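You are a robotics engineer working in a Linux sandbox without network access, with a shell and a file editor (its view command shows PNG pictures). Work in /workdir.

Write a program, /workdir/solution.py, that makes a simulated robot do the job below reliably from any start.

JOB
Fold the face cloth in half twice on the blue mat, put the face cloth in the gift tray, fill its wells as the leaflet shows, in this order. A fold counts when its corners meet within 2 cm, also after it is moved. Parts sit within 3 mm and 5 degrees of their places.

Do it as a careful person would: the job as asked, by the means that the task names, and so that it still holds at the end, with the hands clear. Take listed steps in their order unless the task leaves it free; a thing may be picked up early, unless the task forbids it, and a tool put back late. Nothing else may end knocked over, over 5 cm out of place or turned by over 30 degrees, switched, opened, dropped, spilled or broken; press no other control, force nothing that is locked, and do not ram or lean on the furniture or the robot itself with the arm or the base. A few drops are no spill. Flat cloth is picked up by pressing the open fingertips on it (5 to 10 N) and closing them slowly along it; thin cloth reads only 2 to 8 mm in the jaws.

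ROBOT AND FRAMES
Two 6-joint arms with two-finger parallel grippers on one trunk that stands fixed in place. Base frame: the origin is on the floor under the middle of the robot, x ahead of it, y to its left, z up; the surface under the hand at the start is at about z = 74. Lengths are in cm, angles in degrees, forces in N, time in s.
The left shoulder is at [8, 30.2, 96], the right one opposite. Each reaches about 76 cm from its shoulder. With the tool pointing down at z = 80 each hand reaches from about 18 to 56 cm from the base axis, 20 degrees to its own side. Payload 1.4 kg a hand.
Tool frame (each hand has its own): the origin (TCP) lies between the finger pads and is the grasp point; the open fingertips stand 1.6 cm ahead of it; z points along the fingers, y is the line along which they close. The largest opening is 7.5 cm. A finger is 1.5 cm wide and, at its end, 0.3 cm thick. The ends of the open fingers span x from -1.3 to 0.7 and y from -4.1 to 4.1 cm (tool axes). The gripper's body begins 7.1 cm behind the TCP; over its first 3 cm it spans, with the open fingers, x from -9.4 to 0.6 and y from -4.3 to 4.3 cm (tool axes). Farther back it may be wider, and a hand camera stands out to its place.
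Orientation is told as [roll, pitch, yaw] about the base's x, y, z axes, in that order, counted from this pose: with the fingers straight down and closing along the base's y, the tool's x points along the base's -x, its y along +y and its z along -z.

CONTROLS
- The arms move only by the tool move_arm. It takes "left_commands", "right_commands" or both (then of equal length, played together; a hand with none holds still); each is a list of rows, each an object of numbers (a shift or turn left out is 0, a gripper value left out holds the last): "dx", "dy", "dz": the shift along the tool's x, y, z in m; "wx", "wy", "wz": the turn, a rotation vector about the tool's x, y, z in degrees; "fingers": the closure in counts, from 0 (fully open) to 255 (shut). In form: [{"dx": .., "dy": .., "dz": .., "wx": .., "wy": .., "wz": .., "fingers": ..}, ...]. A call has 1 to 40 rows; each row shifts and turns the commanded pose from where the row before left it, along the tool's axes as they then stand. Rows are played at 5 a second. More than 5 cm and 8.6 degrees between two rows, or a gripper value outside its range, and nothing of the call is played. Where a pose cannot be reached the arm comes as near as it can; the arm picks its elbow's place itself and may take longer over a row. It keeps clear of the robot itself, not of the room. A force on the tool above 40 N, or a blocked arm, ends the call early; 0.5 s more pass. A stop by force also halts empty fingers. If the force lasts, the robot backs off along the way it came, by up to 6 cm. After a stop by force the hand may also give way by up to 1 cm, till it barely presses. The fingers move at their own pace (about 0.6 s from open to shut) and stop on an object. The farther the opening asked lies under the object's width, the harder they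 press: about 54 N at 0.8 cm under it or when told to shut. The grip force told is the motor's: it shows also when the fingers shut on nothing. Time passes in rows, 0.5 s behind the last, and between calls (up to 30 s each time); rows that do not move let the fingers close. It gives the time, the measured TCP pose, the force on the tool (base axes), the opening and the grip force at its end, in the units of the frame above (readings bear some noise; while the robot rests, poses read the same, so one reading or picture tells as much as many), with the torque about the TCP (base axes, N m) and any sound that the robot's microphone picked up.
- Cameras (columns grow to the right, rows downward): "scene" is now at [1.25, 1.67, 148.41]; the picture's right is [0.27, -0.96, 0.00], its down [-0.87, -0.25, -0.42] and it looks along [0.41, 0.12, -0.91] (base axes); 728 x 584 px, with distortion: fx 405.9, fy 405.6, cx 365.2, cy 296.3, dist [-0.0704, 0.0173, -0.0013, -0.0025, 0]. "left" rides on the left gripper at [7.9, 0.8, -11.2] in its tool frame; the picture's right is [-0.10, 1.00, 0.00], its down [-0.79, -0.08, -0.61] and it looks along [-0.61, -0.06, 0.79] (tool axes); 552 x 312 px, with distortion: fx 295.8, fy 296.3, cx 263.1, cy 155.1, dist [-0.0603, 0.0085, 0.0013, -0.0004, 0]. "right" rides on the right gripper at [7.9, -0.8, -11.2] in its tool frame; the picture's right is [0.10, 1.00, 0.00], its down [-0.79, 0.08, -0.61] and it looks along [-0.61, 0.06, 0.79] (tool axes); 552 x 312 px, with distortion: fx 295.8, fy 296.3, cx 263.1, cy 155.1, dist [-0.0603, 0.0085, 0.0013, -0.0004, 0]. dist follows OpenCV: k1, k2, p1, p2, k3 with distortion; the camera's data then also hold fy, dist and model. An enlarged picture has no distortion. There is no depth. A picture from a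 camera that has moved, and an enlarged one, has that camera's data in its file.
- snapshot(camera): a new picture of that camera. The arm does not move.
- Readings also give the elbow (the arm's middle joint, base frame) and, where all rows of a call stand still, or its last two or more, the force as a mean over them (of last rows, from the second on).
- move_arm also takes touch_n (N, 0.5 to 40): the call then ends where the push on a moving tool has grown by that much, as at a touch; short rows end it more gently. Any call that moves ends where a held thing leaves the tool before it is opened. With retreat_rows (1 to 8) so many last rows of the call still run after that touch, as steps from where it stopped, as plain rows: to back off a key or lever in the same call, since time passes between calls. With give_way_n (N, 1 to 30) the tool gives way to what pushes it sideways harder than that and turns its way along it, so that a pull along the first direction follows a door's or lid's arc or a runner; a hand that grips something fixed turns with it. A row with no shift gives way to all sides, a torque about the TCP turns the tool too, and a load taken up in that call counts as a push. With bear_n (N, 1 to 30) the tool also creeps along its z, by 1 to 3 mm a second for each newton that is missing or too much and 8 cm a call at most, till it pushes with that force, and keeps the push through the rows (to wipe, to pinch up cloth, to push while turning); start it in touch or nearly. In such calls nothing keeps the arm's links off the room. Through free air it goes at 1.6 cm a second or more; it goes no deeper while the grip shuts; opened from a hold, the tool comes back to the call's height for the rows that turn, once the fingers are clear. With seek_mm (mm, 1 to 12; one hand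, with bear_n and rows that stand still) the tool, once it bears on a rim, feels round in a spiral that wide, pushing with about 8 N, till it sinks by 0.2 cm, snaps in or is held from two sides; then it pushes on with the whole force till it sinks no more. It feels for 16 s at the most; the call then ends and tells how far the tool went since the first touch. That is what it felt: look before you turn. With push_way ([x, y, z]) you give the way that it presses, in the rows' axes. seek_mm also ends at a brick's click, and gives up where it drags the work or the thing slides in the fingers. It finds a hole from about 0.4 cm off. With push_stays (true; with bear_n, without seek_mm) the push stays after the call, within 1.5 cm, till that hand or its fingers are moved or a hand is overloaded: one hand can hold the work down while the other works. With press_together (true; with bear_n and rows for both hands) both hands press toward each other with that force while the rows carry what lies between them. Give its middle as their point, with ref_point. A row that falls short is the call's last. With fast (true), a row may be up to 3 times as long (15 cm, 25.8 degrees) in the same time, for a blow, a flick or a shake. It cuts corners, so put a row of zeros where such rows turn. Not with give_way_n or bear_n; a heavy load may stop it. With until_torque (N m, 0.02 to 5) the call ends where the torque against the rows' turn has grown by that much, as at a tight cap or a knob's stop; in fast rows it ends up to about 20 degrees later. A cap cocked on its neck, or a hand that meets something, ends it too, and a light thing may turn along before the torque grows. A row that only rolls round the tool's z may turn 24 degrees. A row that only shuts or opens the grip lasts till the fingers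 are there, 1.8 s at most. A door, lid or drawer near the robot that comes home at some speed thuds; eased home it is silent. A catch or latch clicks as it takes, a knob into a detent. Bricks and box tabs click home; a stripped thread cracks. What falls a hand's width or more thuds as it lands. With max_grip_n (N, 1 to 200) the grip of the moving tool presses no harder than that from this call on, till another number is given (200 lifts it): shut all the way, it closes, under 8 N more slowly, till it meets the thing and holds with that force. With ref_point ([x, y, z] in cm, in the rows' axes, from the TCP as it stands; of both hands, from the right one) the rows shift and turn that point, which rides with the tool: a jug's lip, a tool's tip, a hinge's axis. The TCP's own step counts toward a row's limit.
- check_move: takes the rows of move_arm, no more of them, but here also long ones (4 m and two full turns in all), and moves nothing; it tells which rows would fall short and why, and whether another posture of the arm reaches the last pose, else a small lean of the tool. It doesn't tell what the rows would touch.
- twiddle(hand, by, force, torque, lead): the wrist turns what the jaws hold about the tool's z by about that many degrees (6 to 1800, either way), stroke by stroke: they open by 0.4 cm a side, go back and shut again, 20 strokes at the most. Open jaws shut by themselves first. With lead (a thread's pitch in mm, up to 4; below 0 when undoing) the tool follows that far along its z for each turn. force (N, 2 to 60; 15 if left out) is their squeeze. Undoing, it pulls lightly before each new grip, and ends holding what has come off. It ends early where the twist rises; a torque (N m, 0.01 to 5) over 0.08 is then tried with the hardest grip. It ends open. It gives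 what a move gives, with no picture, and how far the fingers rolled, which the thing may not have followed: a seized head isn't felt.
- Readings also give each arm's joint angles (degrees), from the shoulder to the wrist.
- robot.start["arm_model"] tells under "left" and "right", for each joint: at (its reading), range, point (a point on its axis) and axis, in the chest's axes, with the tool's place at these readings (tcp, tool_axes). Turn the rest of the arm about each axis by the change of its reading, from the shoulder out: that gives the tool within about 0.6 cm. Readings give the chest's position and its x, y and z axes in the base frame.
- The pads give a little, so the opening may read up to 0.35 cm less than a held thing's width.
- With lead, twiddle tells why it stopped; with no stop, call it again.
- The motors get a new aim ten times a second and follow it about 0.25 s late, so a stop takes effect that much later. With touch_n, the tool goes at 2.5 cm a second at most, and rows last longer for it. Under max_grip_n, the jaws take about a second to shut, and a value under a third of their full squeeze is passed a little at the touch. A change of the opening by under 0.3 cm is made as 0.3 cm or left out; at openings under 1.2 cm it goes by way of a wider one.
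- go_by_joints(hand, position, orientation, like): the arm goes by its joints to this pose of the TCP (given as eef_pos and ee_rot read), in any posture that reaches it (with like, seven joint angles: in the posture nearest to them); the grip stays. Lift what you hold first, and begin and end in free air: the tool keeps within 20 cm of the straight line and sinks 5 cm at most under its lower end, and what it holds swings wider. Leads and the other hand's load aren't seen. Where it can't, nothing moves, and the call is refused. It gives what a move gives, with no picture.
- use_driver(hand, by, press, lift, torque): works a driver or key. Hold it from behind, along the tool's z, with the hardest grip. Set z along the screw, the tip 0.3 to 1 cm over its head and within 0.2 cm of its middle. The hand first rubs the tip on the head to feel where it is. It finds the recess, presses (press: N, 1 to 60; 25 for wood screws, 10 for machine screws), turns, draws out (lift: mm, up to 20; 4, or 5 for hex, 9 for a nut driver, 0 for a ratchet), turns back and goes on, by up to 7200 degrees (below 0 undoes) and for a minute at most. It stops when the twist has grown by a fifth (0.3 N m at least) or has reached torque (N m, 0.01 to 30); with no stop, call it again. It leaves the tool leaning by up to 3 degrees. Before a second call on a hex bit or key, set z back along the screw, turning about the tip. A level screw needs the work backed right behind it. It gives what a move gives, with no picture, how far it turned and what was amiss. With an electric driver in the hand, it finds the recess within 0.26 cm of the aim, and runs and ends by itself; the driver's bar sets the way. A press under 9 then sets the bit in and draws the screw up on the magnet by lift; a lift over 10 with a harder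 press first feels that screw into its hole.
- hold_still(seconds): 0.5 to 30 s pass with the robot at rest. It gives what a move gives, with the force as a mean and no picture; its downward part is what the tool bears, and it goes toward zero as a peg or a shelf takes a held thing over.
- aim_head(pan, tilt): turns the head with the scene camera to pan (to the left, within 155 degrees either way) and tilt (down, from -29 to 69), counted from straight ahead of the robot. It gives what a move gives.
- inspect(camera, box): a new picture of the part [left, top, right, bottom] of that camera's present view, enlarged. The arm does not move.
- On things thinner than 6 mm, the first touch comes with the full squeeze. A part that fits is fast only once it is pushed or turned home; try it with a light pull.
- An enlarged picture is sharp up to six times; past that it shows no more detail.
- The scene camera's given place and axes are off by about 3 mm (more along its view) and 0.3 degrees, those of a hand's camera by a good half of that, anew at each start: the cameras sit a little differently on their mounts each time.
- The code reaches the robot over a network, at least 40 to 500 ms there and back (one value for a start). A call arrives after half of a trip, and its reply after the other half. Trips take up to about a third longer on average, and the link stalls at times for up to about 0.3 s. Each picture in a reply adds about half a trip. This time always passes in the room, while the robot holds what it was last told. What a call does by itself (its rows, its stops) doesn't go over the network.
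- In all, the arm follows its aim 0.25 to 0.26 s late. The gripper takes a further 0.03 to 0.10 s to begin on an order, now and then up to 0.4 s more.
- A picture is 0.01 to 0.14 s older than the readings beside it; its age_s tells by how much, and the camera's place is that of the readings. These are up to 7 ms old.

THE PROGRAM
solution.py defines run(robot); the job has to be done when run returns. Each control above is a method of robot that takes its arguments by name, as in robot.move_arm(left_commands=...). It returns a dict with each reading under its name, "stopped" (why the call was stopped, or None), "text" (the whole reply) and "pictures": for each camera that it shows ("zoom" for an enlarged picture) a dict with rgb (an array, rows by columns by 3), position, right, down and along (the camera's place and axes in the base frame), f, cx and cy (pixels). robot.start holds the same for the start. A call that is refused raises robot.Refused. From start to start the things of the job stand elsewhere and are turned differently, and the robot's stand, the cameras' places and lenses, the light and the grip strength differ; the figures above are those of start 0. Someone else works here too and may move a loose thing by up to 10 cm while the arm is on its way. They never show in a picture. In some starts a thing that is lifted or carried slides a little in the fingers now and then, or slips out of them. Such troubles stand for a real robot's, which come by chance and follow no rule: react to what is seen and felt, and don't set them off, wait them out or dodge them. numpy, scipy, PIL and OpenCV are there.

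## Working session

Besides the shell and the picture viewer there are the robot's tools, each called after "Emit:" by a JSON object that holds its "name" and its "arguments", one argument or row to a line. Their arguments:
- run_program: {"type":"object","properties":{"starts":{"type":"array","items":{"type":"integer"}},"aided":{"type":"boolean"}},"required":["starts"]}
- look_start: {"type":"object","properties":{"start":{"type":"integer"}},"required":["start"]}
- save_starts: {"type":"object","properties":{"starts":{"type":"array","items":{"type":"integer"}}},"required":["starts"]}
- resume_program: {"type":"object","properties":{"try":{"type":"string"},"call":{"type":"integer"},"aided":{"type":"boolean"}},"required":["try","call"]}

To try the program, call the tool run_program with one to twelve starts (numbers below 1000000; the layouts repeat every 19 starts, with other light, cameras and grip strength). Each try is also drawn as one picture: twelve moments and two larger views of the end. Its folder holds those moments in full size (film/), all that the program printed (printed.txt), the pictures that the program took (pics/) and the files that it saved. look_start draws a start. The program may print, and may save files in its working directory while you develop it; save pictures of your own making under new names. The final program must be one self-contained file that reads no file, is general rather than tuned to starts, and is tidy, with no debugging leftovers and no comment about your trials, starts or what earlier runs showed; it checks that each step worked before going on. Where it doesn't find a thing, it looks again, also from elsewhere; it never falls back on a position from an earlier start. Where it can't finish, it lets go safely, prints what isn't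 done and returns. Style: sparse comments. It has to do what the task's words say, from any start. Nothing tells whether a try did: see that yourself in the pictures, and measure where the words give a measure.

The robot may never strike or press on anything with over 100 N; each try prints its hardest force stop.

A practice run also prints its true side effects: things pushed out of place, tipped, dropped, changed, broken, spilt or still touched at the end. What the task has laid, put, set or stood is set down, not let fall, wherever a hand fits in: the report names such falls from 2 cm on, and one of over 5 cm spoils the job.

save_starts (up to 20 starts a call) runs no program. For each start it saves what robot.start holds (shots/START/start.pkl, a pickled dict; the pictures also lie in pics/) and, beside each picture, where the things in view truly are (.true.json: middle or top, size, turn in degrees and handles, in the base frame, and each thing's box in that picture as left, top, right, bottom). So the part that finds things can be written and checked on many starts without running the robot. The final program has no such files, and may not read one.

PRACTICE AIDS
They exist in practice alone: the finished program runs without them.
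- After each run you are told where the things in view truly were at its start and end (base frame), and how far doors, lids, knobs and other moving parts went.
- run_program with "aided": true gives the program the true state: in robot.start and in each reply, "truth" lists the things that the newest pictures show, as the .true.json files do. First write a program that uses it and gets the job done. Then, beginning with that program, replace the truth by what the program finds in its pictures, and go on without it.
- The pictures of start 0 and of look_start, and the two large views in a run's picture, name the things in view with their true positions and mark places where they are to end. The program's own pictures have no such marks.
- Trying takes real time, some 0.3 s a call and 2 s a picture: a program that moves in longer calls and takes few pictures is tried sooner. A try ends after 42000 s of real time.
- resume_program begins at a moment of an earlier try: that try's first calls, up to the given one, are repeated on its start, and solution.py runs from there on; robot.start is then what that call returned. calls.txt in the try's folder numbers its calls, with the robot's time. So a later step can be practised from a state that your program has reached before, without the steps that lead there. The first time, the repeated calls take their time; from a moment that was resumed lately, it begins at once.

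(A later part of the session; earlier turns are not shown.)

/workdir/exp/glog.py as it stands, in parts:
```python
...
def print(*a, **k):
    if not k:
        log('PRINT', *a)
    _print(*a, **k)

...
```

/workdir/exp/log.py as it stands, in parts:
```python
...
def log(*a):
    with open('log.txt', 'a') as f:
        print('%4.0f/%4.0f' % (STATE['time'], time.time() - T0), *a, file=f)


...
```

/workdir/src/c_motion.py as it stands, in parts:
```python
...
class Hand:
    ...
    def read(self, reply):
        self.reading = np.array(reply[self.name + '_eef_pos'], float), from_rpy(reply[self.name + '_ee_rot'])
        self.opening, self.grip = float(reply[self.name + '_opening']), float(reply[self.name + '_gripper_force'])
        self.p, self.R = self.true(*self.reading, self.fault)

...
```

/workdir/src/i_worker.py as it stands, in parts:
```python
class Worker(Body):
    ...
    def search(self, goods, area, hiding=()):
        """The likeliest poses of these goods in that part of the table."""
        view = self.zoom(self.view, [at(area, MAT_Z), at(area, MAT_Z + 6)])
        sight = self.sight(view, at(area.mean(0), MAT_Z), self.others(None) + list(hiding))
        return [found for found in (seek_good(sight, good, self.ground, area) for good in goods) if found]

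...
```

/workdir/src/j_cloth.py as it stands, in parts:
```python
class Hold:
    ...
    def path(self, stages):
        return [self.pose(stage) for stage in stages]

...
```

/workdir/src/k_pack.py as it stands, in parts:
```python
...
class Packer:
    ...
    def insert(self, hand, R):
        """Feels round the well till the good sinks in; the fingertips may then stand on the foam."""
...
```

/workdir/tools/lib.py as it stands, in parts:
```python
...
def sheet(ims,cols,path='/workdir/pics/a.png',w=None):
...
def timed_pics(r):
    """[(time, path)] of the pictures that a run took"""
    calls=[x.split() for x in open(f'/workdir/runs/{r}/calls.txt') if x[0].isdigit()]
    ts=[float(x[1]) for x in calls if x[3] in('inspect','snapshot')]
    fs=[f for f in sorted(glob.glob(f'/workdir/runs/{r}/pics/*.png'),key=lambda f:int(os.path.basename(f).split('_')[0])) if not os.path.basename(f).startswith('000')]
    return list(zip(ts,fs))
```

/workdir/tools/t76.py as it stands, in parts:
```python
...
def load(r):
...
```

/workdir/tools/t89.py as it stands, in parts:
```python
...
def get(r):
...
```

```bash
cd /workdir; cat > tools/t132.py <<'E'
"""ridge transfer, stage by stage: corners (along the diagonal, across, z) relative to the hand"""
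import sys,re,glob,pickle,numpy as np
np.set_printoptions(precision=1,suppress=True,linewidth=250,floatmode='fixed',sign=' ')
C=lambda l:np.array(eval(re.search(r'\[\[[-\d.,\[\]]+\]\]',l)[0]))
P=lambda l:np.array(re.search(r' [lr]\[([-\d. ]+)\] e',l)[1].split(),float)
for r in sorted(sum((glob.glob('/workdir/data/r%s*'%n) for n in sys.argv[1:]),[])):
    L=open(r+'/log.txt').read().split('\n')
    st={}
    with open(r+'/state.pkl','rb') as f:
        while True:
            try: st.update(pickle.load(f))
            except EOFError: break
    _,ahead,side=list(st.values())[0]
    i=[k for k,l in enumerate(L) if '== fold_twice' in l][0]
    order=np.argsort(C(L[i])[:,2]);a=np.radians(ahead+45*side);M=np.array([[np.cos(a),np.sin(a),0],[-np.sin(a),np.cos(a),0],[0,0,1]])
    for k,l in enumerate(L):
        if k>i and 'max_grip_n bear_n' in l and re.search(r' (10|11)r',l):
            p0=P(L[k-1]);o=np.r_[p0[:2],74]
            rows=[x for x in L[k:k+6] if '[[' in x and ' e[' in x]
            hang=[x for x in rows if P(x)[2]>88]
            print(r[-7:],re.search(r' [lr]\[',l)[0][1],'z %.1f'%p0[2],re.search(r'Fz\S+',L[k-1])[0],re.search(r' o\d\.\d+',l)[0],'dh',(M@(P(l)-p0))[:2],'c1',M@(C(L[k-1])[order[0]]-o),'closed',*[M@x for x in (C(l)-C(L[k-1]))[order[[0,1,3]]]],'hang z',(C(hang[0])[order,2]-P(hang[0])[2]) if hang else '')
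E
python3 tools/t132.py 045 044_399 044_400 044_405 044_406
```

```text
044_399 l z 76.2 Fz11  o1.33 dh [ 0.4  0.7] c1 [-2.8  0.5  0.3] closed [ 0.3  0.3  0.5] [ 0.8  0.9  2.1] [ 0.6  0.3  1.2] hang z [-1.7  1.0  1.1  1.4]
044_399 l z 76.0 Fz11  o1.42 dh [ 0.4  0.9] c1 [-2.7  0.2  0.3] closed [ 0.3  0.7  0.4] [ 0.9  1.0  1.8] [ 0.4 -0.3  0.3] hang z [-1.1  0.9  0.8  0.2]
044_399 l z 76.5 Fz11  o1.75 dh [ 0.4 -0.3] c1 [-7.1  0.0  0.9] closed [ 0.4  0.3  2.0] [ 0.4 -0.0  1.1] [ 1.0  0.4  1.9] hang z [ 0.5  1.9  2.3  2.7]
044_399 l z 76.6 Fz10  o1.66 dh [ 0.3 -0.8] c1 [-7.1 -0.2  0.3] closed [ 0.2 -0.8  1.7] [ 0.3 -1.4  1.7] [ 0.6 -0.8  1.6] hang z [-0.5  0.5  1.1  1.5]
044_399 l z 76.6 Fz11  o1.51 dh [ 0.3 -0.9] c1 [-8.8 -0.8  0.3] closed [ 0.4 -1.1  0.8] [ 0.3 -1.3  1.2] [ 0.6 -1.2  0.7] hang z 
044_399 l z 76.6 Fz11  o1.64 dh [ 0.3 -0.8] c1 [-8.7 -1.1  0.3] closed [ 0.4 -1.6  0.0] [ 0.3 -1.2  0.5] [ 0.7 -1.0  0.1] hang z 
044_400 l z 76.7 Fz12  o2.39 dh [ 0.4  0.2] c1 [-4.4  1.0  0.3] closed [ 0.2 -1.4  0.3] [ 0.5  0.1  1.6] [ 0.7 -0.1  1.6] hang z [-2.4 -0.4  0.9  1.1]
044_400 l z 76.7 Fz11  o1.50 dh [ 0.3  0.1] c1 [-4.9  0.9  0.4] closed [ 0.3 -1.5  0.5] [ 0.2 -0.2  1.7] [ 0.6 -0.2  1.6] hang z [-1.9  0.1  1.2  1.4]
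044_400 l z 76.7 Fz11  o1.48 dh [ 0.3 -0.1] c1 [-6.2  0.4  0.3] closed [ 0.2 -0.5  1.4] [ 0.4 -0.6  2.2] [ 1.0 -0.5  2.2] hang z [-1.1  0.4  1.7  2.0]
044_400 l z 76.8 Fz10  o1.56 dh [ 0.4 -0.3] c1 [-6.2  0.1  0.3] closed [ 0.5 -1.0  0.9] [ 0.5 -0.7  2.1] [ 1.0 -0.6  2.3] hang z [-1.5  0.3  1.5  1.8]
044_400 l z 76.4 Fz10  o1.39 dh [ 0.2  1.1] c1 [-2.8  0.3  0.3] closed [ 0.4 -0.1  0.2] [ 0.3  0.2  0.7] [ 0.5 -0.0  0.6] hang z [-1.6 -0.7  0.8  0.6]
044_400 l z 75.6 Fz11  o1.27 dh [ 0.1  0.4] c1 [-2.1  0.5  0.5] closed [-0.1 -0.9  1.5] [ 0.0 -0.4  1.0] [ 0.3 -0.5  0.7] hang z [ 0.3  1.2  2.3  1.9]
044_405 l z 76.7 Fz10  o1.38 dh [ 0.3 -0.2] c1 [-7.2 -0.1  0.4] closed [ 0.0 -0.4 -0.1] [ 0.3 -0.6  0.3] [ 0.3 -0.7  0.7] hang z [-3.4 -1.5 -0.7  0.3]
044_405 l z 76.8 Fz10  o1.39 dh [ 0.2 -0.5] c1 [-7.7 -0.8  0.3] closed [-0.2 -1.0  0.2] [ 0.0 -1.1  0.5] [ 0.2 -1.0  0.3] hang z [-3.7 -1.7 -0.9 -0.5]
044_405 l z 76.8 Fz9  o2.28 dh [ 0.4 -0.4] c1 [-9.4 -0.5  0.8] closed [-1.0 -0.9 -0.5] [-0.0 -0.8 -0.3] [ 0.1 -0.4 -0.5] hang z 
044_405 l z 76.7 Fz10  o1.66 dh [ 0.4 -0.1] c1 [-9.2  1.7  0.3] closed [ 0.2 -0.0  0.0] [ 0.2 -0.0  0.7] [ 0.3 -0.1  0.8] hang z 
044_405 l z 76.8 Fz11  o1.82 dh [ 0.3  0.1] c1 [-8.6  2.2  1.1] closed [-0.1 -0.2  0.2] [ 0.1 -0.2  1.5] [ 0.4 -0.3  1.8] hang z [-2.8 -0.3  0.6  1.8]
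044_405 l z 76.8 Fz11  o1.79 dh [ 0.1  0.0] c1 [-8.9  2.1  1.0] closed [ 0.1 -0.4  0.1] [ 0.0 -0.5  1.9] [ 0.4 -0.3  2.4] hang z [-3.0  0.0  0.9  2.3]
044_406 l z 76.6 Fz10  o1.48 dh [ 0.4 -0.3] c1 [-4.1  0.2  0.3] closed [ 0.3 -2.1  0.4] [ 0.5 -0.2  1.5] [ 0.8 -0.5  1.9] hang z [-2.1  0.1  1.2  1.6]
044_406 l z 76.5 Fz11  o1.65 dh [ 0.3 -0.1] c1 [-4.4 -0.1  0.3] closed [ 0.5 -0.9  0.0] [ 0.2 -0.5  1.5] [ 0.6 -0.6  1.3] hang z [-2.1  0.2  0.9  1.2]
044_406 l z 75.9 Fz11  o1.43 dh [ 0.2 -1.3] c1 [-3.2 -0.6  0.3] closed [ 0.6 -2.1  0.0] [ 0.3 -1.2  0.6] [ 0.5 -2.4  0.1] hang z [-1.7 -0.4  0.6  0.1]
044_406 l z 75.7 Fz10  o1.43 dh [ 0.3 -1.4] c1 [-3.2 -0.5  0.3] closed [ 0.9 -2.4  0.0] [ 0.2 -1.4  0.8] [ 0.8 -2.5  0.0] hang z [-1.5  0.1  0.7  0.2]
044_406 l z 76.5 Fz10  o3.39 dh [ 0.2  0.8] c1 [-6.3 -1.6  0.3] closed [ 0.1  0.3  1.2] [ 0.1  0.4  1.2] [ 0.0  0.9  0.5] hang z [-1.0 -0.1  1.1  0.2]
044_406 l z 76.5 Fz11  o1.88 dh [ 0.2  0.6] c1 [-5.9 -2.7  0.3] closed [ 0.1  0.8  1.7] [ 0.1  0.7  1.9] [ 0.5  0.9  1.6] hang z [-0.4  0.6  1.7  1.0]
045_418 r z 76.9 Fz11  o1.39 dh [ 0.4  0.1] c1 [-4.5  0.9  0.3] closed [-0.1 -0.3  0.4] [ 0.5 -0.1  1.9] [ 0.5  0.1  1.3] hang z [-4.6 -2.9 -2.0 -1.3]
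045_419 l z 76.5 Fz10  o1.43 dh [-0.6  0.1] c1 [-4.7  1.5  0.4] closed [-0.6 -1.5  0.1] [-0.6 -0.9  0.6] [-0.3 -0.0  1.6] hang z [-2.6 -1.0  1.0  1.1]
045_421 r z 76.7 Fz9  o1.35 dh [-0.1  0.1] c1 [-5.1  1.0  0.3] closed [-0.5 -0.5  0.7] [ 0.1  0.1  2.0] [ 0.2 -0.2  1.5] hang z [-4.2 -2.9 -2.0 -1.4]
045_422 r z 76.9 Fz10  o1.41 dh [-0.2  0.1] c1 [-5.2  0.8  0.3] closed [-0.6 -0.4  0.2] [-0.2 -0.9  1.3] [ 0.2 -0.7  1.4] hang z [-4.8 -3.4 -2.4 -1.5]
045_424 r z 76.6 Fz9  o1.31 dh [-0.1  0.1] c1 [-5.2  0.3  0.3] closed [-0.6 -0.6  0.8] [ 0.1  0.6  1.9] [ 0.4  0.5  1.4] hang z [-4.1 -2.4 -1.4 -1.1]
045_426 r z 76.8 Fz10  o2.69 dh [-0.1  0.1] c1 [-5.4  0.5  0.4] closed [-0.2 -1.4 -0.1] [ 0.3 -1.2  1.7] [-0.0 -0.9  0.8] hang z [-4.4 -2.6 -2.3 -1.5]
045_429 r z 77.0 Fz11  o1.46 dh [-0.1  0.2] c1 [-4.9  0.7  0.4] closed [-0.1 -2.1 -0.1] [-0.2 -0.8  0.9] [ 0.1  0.1  1.2] hang z [-5.6 -3.6 -1.9 -1.8]
045_431 r z 76.5 Fz11  o0.91 dh [ 0.1  0.9] c1 [-6.5  0.8  0.4] closed [-0.2 -1.5  0.0] [ 0.0 -1.8  0.0] [-0.1  0.5 -0.1] hang z 
045_431 r z 76.5 Fz10  o1.22 dh [-0.0  0.8] c1 [-6.5  0.4  0.4] closed [-0.3 -0.4  0.0] [-0.1  0.3  1.3] [ 0.1  0.1  0.8] hang z [-18.0  -2.9  -2.7  -2.4]
045_432 r z 77.4 Fz11  o1.37 dh [-0.2  0.3] c1 [-4.9  1.0  0.3] closed [-0.3 -1.9  0.1] [-0.1 -1.3  0.8] [-0.1  0.6  0.1] hang z [-4.2 -4.3 -3.3 -2.0]
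045_434 l z 76.1 Fz10  o1.30 dh [-0.0 -0.1] c1 [-5.7  0.9  0.4] closed [-0.2 -1.2 -0.1] [-0.2 -0.8  0.7] [ 0.3 -0.3  1.3] hang z [-2.4 -0.2  1.2  1.8]
045_435 l z 76.7 Fz10  o1.30 dh [ 0.4 -0.3] c1 [-5.4  0.9  0.4] closed [-0.2 -0.9  0.0] [ 0.5 -1.5  0.2] [ 0.7 -0.6  1.9] hang z [-3.1 -1.2  0.7  1.7]
045_436 l z 76.3 Fz10  o1.38 dh [-0.2  0.2] c1 [-5.1  0.3  0.3] closed [-0.1 -1.6  0.0] [-0.1 -0.9  1.2] [ 0.1  0.2  1.4] hang z [-2.7 -0.6  0.2  0.7]
```

```bash
cd /workdir; python3 - <<'E'
import sys; sys.path.insert(0,'/workdir/tools')
from lib import *
ims=[Image.open(timed_pics('045_start%d'%n)[-1][1]).convert('RGB').crop((60,60,660,560)) for n in (418,419,429,431,432,434,435,436)]
sheet(ims,4,w=400)
E
sed -n '/== fold_twice/,$p' data/r045_434/log.txt | grep " e\[" | cut -c1-170 | tail -18
```

```text
 255/1213    1r  l[40.   4.7 77.9] e[ 1 -1 -1] Fz-0 o7.49 [[35.1,1.2,76.8],[35.5,1.3,74.3],[35.6,0.4,74.9],[35.4,-0.2,75.7]] o0.26 t77.1
 258/1226    7r bear_n  l[40.1  4.7 77.3] e[0 0 0] Fz1 o7.49 [[35.1,1.2,76.8],[35.5,1.3,74.3],[35.6,0.4,74.9],[35.4,-0.2,75.7]] o0.26 t77.1
 260/1250    7r bear_n  l[40.1  4.7 76.1] e[0 0 0] Fz10 o7.49 [[35.2,1.2,76.5],[35.5,1.3,74.4],[35.6,0.5,75.0],[35.4,-0.1,75.8]] o0.26 t77.2
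 264/1301    10r max_grip_n bear_n  l[40.2  4.6 76. ] e[0 0 0] Fz10 o1.30 [[35.6,1.2,77.8],[36.2,0.3,74.3],[36.0,-0.2,75.7],[36.4,-0.5,77.4]] o0.18 t78.8
 265/1319    1r  l[40.2  4.7 76.9] e[-1  1 -6] Fz-1 o1.30 [[35.5,1.3,78.5],[36.3,0.3,74.3],[35.8,0.1,76.4],[36.2,-0.4,78.0]] o0.19 t79.4
 268/1372    12r  l[44.9  9.6 92.4] e[ 0 -1 -8] Fz-2 o1.30 [[39.9,6.5,94.2],[39.8,6.9,90.0],[40.1,5.3,92.2],[40.6,4.7,93.6]] o0.16 t95.1
 269/1388    1r  l[44.8  9.7 93.1] e[ 0  0 -1] Fz0 o1.30 [[39.8,6.6,94.9],[39.7,7.1,90.6],[40.0,5.4,92.8],[40.5,4.8,94.3]] o0.16 t95.7
 274/1457    19r  l[ 23.6 -12.6  93.6] e[-4  4 -1] Fz2 o1.22 [[26.2,-17.4,95.8],[26.2,-17.8,89.7],[27.3,-17.9,92.1],[28.6,-17.3,93.1]] o0.16 t95.9
 280/1540    13r  l[ 29.4 -17.2  79.4] e[1 4 2] Fz1 o1.22 [[32.4,-21.9,81.7],[33.1,-21.8,75.6],[33.4,-22.5,78.0],[34.7,-21.8,79.1]] o0.19 t81.8
 283/1587    1r  l[ 29.4 -17.2  79.4] e[1 4 2] Fz1 o1.22 [[32.4,-21.9,81.7],[33.2,-21.8,75.6],[33.5,-22.5,78.0],[34.7,-21.9,79.1]] o0.19 t81.8
 284/1602    1r  l[ 29.3 -17.6  79.1] e[0 0 0] Fz-1 o1.22 [[32.5,-22.2,81.4],[33.4,-21.8,75.4],[33.5,-22.7,77.7],[34.8,-22.1,78.8]] o0.19 t81.6
 286/1620    2r  l[ 29.3 -17.6  77.7] e[0 0 1] Fz3 o1.22 [[32.8,-22.2,79.9],[34.0,-21.2,74.8],[33.6,-22.8,76.5],[34.9,-22.0,77.6]] o0.19 t80.1
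 288/1648    5r bear_n  l[ 29.3 -17.6  77.5] e[0 0 0] Fz5 o1.22 [[32.8,-22.2,79.8],[34.0,-21.1,74.8],[33.6,-22.9,76.5],[34.9,-22.1,77.5]] o0.19 t80.0
 301/1801    8r bear_n  l[ 29.4 -17.8  77.2] e[0 0 0] Fz7 o7.46 [[33.1,-22.5,78.5],[32.7,-21.5,75.2],[33.5,-22.4,76.9],[34.4,-21.9,78.1]] o0.24 t78.5
 302/1818    4r  l[ 29.3 -17.5  84. ] e[ 0  1 -6] Fz-1 o7.49 [[33.7,-23.0,77.7],[33.0,-21.5,74.9],[33.6,-22.8,76.2],[34.9,-22.5,77.0]] o0.26 t78.1
 304/1822    1r  l[ 29.2 -17.5  84.1] e[-1  0  1] Fz0 o3.98 [[33.7,-23.0,77.7],[33.0,-21.5,74.9],[33.6,-22.8,76.2],[34.9,-22.5,77.0]] o0.26 t78.1
 305/1824    2r  l[ 29.1 -17.6  86.4] e[-1 -1  4] Fz0 o3.98 [[33.7,-23.0,77.7],[33.0,-21.5,74.9],[33.6,-22.8,76.2],[34.9,-22.5,77.0]] o0.26 t78.1
 314/1841    40r  l[-9.3 59.3 98.9] e[-8 -4 -1] Fz1 o3.98 [[33.7,-23.0,77.7],[33.0,-21.5,74.9],[33.6,-22.8,76.2],[34.9,-22.5,77.0]] o0.26 t78.1
```

View /workdir/pics/a.png

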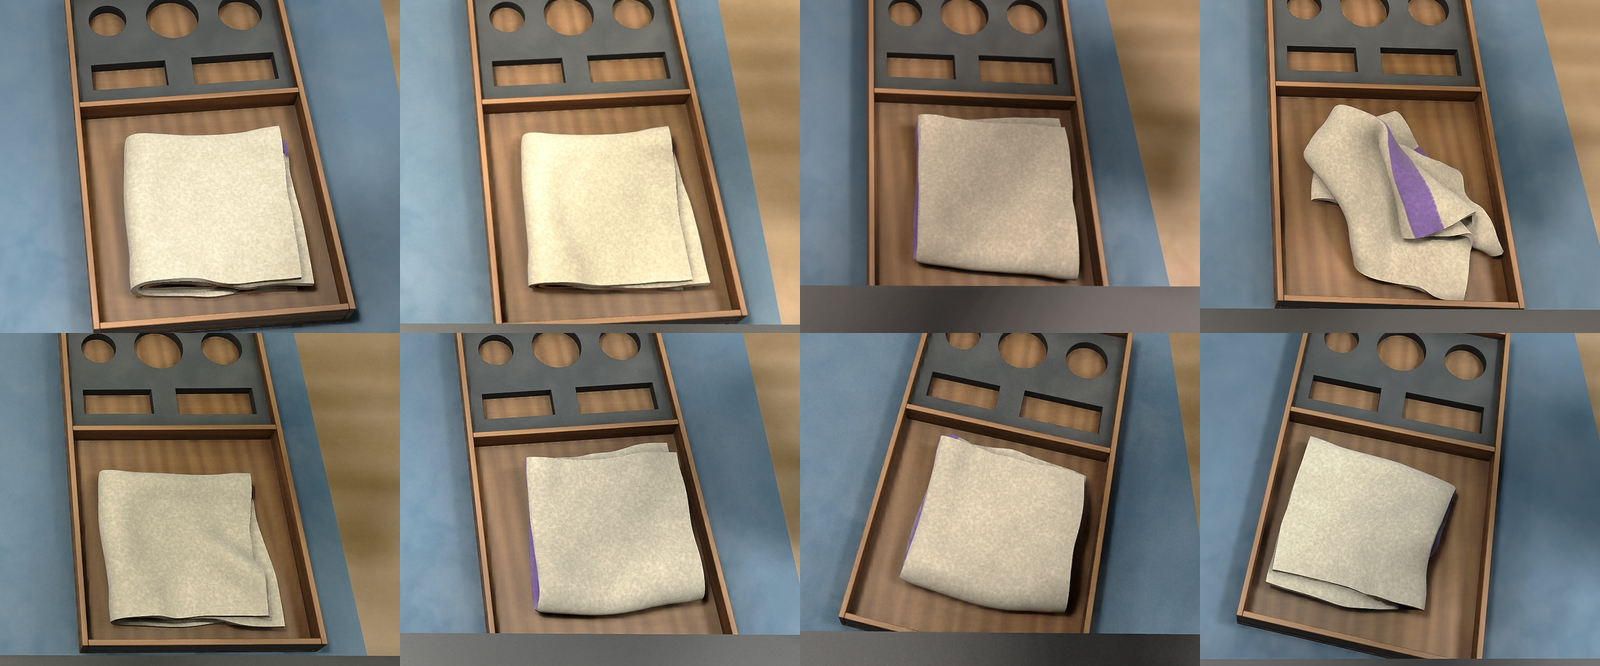

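```bash
cd /workdir; cat > tools/t133.py <<'E'
import sys; sys.path.insert(0,'/workdir/tools')
from t89 import *
R=[]
for r in sorted(sum((glob.glob('/workdir/data/r%s_*'%n) for n in sys.argv[1:]),[])):
    try: d=get(r)
    except Exception as e: continue
    if d['side']<0: continue
    s=np.array([-1,1])
    row=np.r_[s*(d['lay'][2:]-d['hl'])[:,1],s*(d['back'][2:]-d['hb'])[:,1],s*(d['end'][2:]-d['hb'])[:,1],s*(d['hb']-d['back'][:2])[:,1],s*(d['end'][:2]-d['back'][:2])[:,1],s*(d['end'][2:]-d['end'][:2])[:,1],s*(d['seen']-d['lay'][:2])[:,1],s*(d['back'][:2]-d['lay'][:2])[:,1]]
    R.append(row);print(r[-7:],d['leans'],d['n'],*['%s %s'%(n,row[2*k:2*k+2]) for k,n in enumerate(('lay','back','end','hands','botmove','res','seen','botb'))])
R=np.array(R);np.set_printoptions(precision=2);print(R.mean(0));print(R.std(0));print(np.corrcoef(R.T)[[10,11]])
E
python3 tools/t133.py 043 044 045
```

```text
043_380 [30, 10] 2 lay [ 0.6  1.2] back [ 0.9  1.0] end [ 0.8  2.3] hands [ 0.6 -4.0] botmove [ 0.1  0.0] res [ 1.3 -1.7] seen [ 0.4 -0.6] botb [ 0.0  0.0]
043_381 [20, 10] 2 lay [ 1.8  0.7] back [ 1.9  0.8] end [ 2.0  1.6] hands [-0.9 -3.0] botmove [ 0.0  0.0] res [ 1.2 -1.4] seen [-0.5  0.6] botb [-0.0  0.0]
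043_383 [20, 10] 3 lay [ 1.9  0.7] back [ 2.1  0.8] end [ 1.8  1.3] hands [-0.7 -3.2] botmove [ 0.0  0.1] res [ 1.1 -2.0] seen [-0.5  0.6] botb [-0.1  0.0]
043_386 [20, 10] 2 lay [ 1.0  0.8] back [ 1.3  1.3] end [ 1.6  1.7] hands [-1.1 -2.8] botmove [-0.0  0.0] res [ 0.5 -1.2] seen [-0.4  0.9] botb [ 0.1  0.0]
043_387 [10, 30] 2 lay [ 1.1  0.8] back [ 1.4  0.9] end [ 1.3  1.9] hands [-0.3 -3.0] botmove [-0.0  0.0] res [ 1.0 -1.1] seen [ 0.1 -0.3] botb [-0.0 -0.0]
043_389 [30, 10] 1 lay [ 0.8  1.0] back [ 1.0  1.0] end [ 0.9  2.0] hands [-0.0 -3.4] botmove [-0.1  0.0] res [ 1.0 -1.4] seen [ 0.1 -0.1] botb [ 0.1  0.0]
044_399 [30, 10] 2 lay [ 1.1  1.5] back [ 1.4  1.4] end [ 1.5  1.8] hands [ 0.0 -3.7] botmove [-0.0  0.0] res [ 1.5 -1.9] seen [ 0.1 -0.1] botb [-0.0 -0.0]
044_400 [20, 10] 2 lay [ 0.7  1.6] back [ 1.1  1.5] end [ 1.2  2.2] hands [ 0.1 -3.6] botmove [ 0.0  0.0] res [ 1.3 -1.4] seen [ 0.3 -0.4] botb [ 0.1  0.0]
044_402 [20, 10] 2 lay [ 1.5  0.6] back [ 1.9  0.5] end [ 1.9  1.5] hands [-0.6 -3.1] botmove [-0.0  0.0] res [ 1.3 -1.6] seen [-0.4  0.4] botb [ 0.0  0.0]
044_405 [20, 10] 1 lay [ 1.7  0.4] back [ 2.0  0.8] end [ 1.9  1.6] hands [-1.0 -2.7] botmove [-0.0  0.0] res [ 0.9 -1.1] seen [-0.6  0.7] botb [-0.0  0.0]
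044_406 [20, 20] 2 lay [ 1.2  0.4] back [ 1.5  0.6] end [ 1.5  1.5] hands [-0.5 -2.8] botmove [-0.0  0.0] res [ 1.0 -1.3] seen [-0.3  0.3] botb [-0.0 -0.0]
044_408 [30, 10] 2 lay [ 0.5  1.5] back [ 0.6  1.3] end [ 0.5  1.6] hands [ 0.4 -3.6] botmove [ 0.1  0.0] res [ 0.8 -2.0] seen [ 0.3 -0.1] botb [-0.0 -0.0]
045_418 [30, 10] 2 lay [ 0.9  1.5] back [ 1.3  1.4] end [ 1.4  1.9] hands [ 0.1 -3.8] botmove [-0.0  0.0] res [ 1.5 -1.9] seen [ 0.2 -0.1] botb [-0.0 -0.0]
045_419 [20, 10] 3 lay [ 0.5  2.1] back [ 0.8  2.0] end [ 0.8  2.9] hands [ 0.4 -4.0] botmove [-0.0  0.0] res [ 1.2 -1.0] seen [ 0.5 -0.8] botb [-0.0 -0.0]
045_421 [20, 10] 2 lay [ 1.2  1.3] back [ 1.6  1.3] end [ 1.6  1.8] hands [-0.5 -3.5] botmove [ 0.0  0.0] res [ 1.1 -1.6] seen [-0.0  0.2] botb [ 0.0  0.0]
045_422 [20, 10] 1 lay [ 0.5  1.4] back [ 0.9  1.6] end [ 1.0  2.4] hands [-0.2 -3.8] botmove [-0.0  0.0] res [ 0.8 -1.4] seen [ 0.4 -0.2] botb [-0.0  0.0]
045_424 [20, 20] 2 lay [ 1.1  0.7] back [ 1.4  0.9] end [ 1.5  1.8] hands [-0.5 -3.0] botmove [ 0.1  0.0] res [ 0.9 -1.2] seen [-0.1  0.1] botb [ 0.1  0.0]
045_426 [20, 10] 1 lay [ 1.5  0.9] back [ 1.5  1.0] end [ 1.8  1.4] hands [-0.5 -3.3] botmove [-0.0  0.0] res [ 1.4 -1.9] seen [-0.1 -0.0] botb [-0.0  0.0]
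045_429 [20, 20] 2 lay [ 1.3  0.7] back [ 1.5  0.8] end [ 1.7  1.9] hands [-0.5 -2.9] botmove [ 0.0  0.0] res [ 1.2 -1.0] seen [-0.4  0.2] botb [-0.0 -0.0]
045_431 [20, 10] 3 lay [ 1.4  0.6] back [ 1.7  0.7] end [ 1.3  0.9] hands [-0.6 -3.1] botmove [ 0.0  0.1] res [ 0.6 -2.3] seen [-0.5  0.5] botb [ 0.0  0.1]
045_432 [30, 20] 2 lay [ 1.3  0.9] back [ 1.6  0.8] end [ 1.6  1.7] hands [-0.2 -3.1] botmove [ 0.0  0.0] res [ 1.4 -1.4] seen [-0.3  0.0] botb [-0.0  0.0]
045_434 [20, 10] 2 lay [ 0.9  1.2] back [ 1.1  1.4] end [ 1.3  2.4] hands [-0.2 -3.4] botmove [-0.0  0.0] res [ 1.1 -1.0] seen [-0.0 -0.1] botb [-0.0 -0.0]
045_435 [30, 10] 3 lay [ 0.7  1.5] back [ 1.3  1.4] end [ 1.2  1.9] hands [ 0.0 -3.4] botmove [-0.0  0.0] res [ 1.3 -1.5] seen [ 0.1  0.1] botb [-0.1  0.1]
045_436 [20, 10] 1 lay [ 0.9  1.5] back [ 1.2  1.3] end [ 1.2  1.9] hands [-0.4 -3.4] botmove [-0.0  0.0] res [ 0.8 -1.5] seen [-0.1  0.1] botb [-0.0  0.0]
[ 1.09  1.06  1.37  1.10  1.39  1.84 -0.30 -3.33  0.01  0.01  1.09 -1.50 -0.06  0.07  0.01  0.01]
[ 0.39  0.44  0.38  0.35  0.39  0.40  0.43  0.36  0.04  0.03  0.26  0.36  0.32  0.40  0.05  0.03]
[[ 0.06  0.25  0.14  0.05  0.18  0.21  0.42 -0.36 -0.14 -0.26  1.00 -0.12  0.20 -0.39 -0.33 -0.15]
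 [-0.13 -0.05 -0.12  0.14  0.06  0.55 -0.15  0.33 -0.23 -0.56 -0.12  1.00 -0.00 -0.09  0.22 -0.40]]
```

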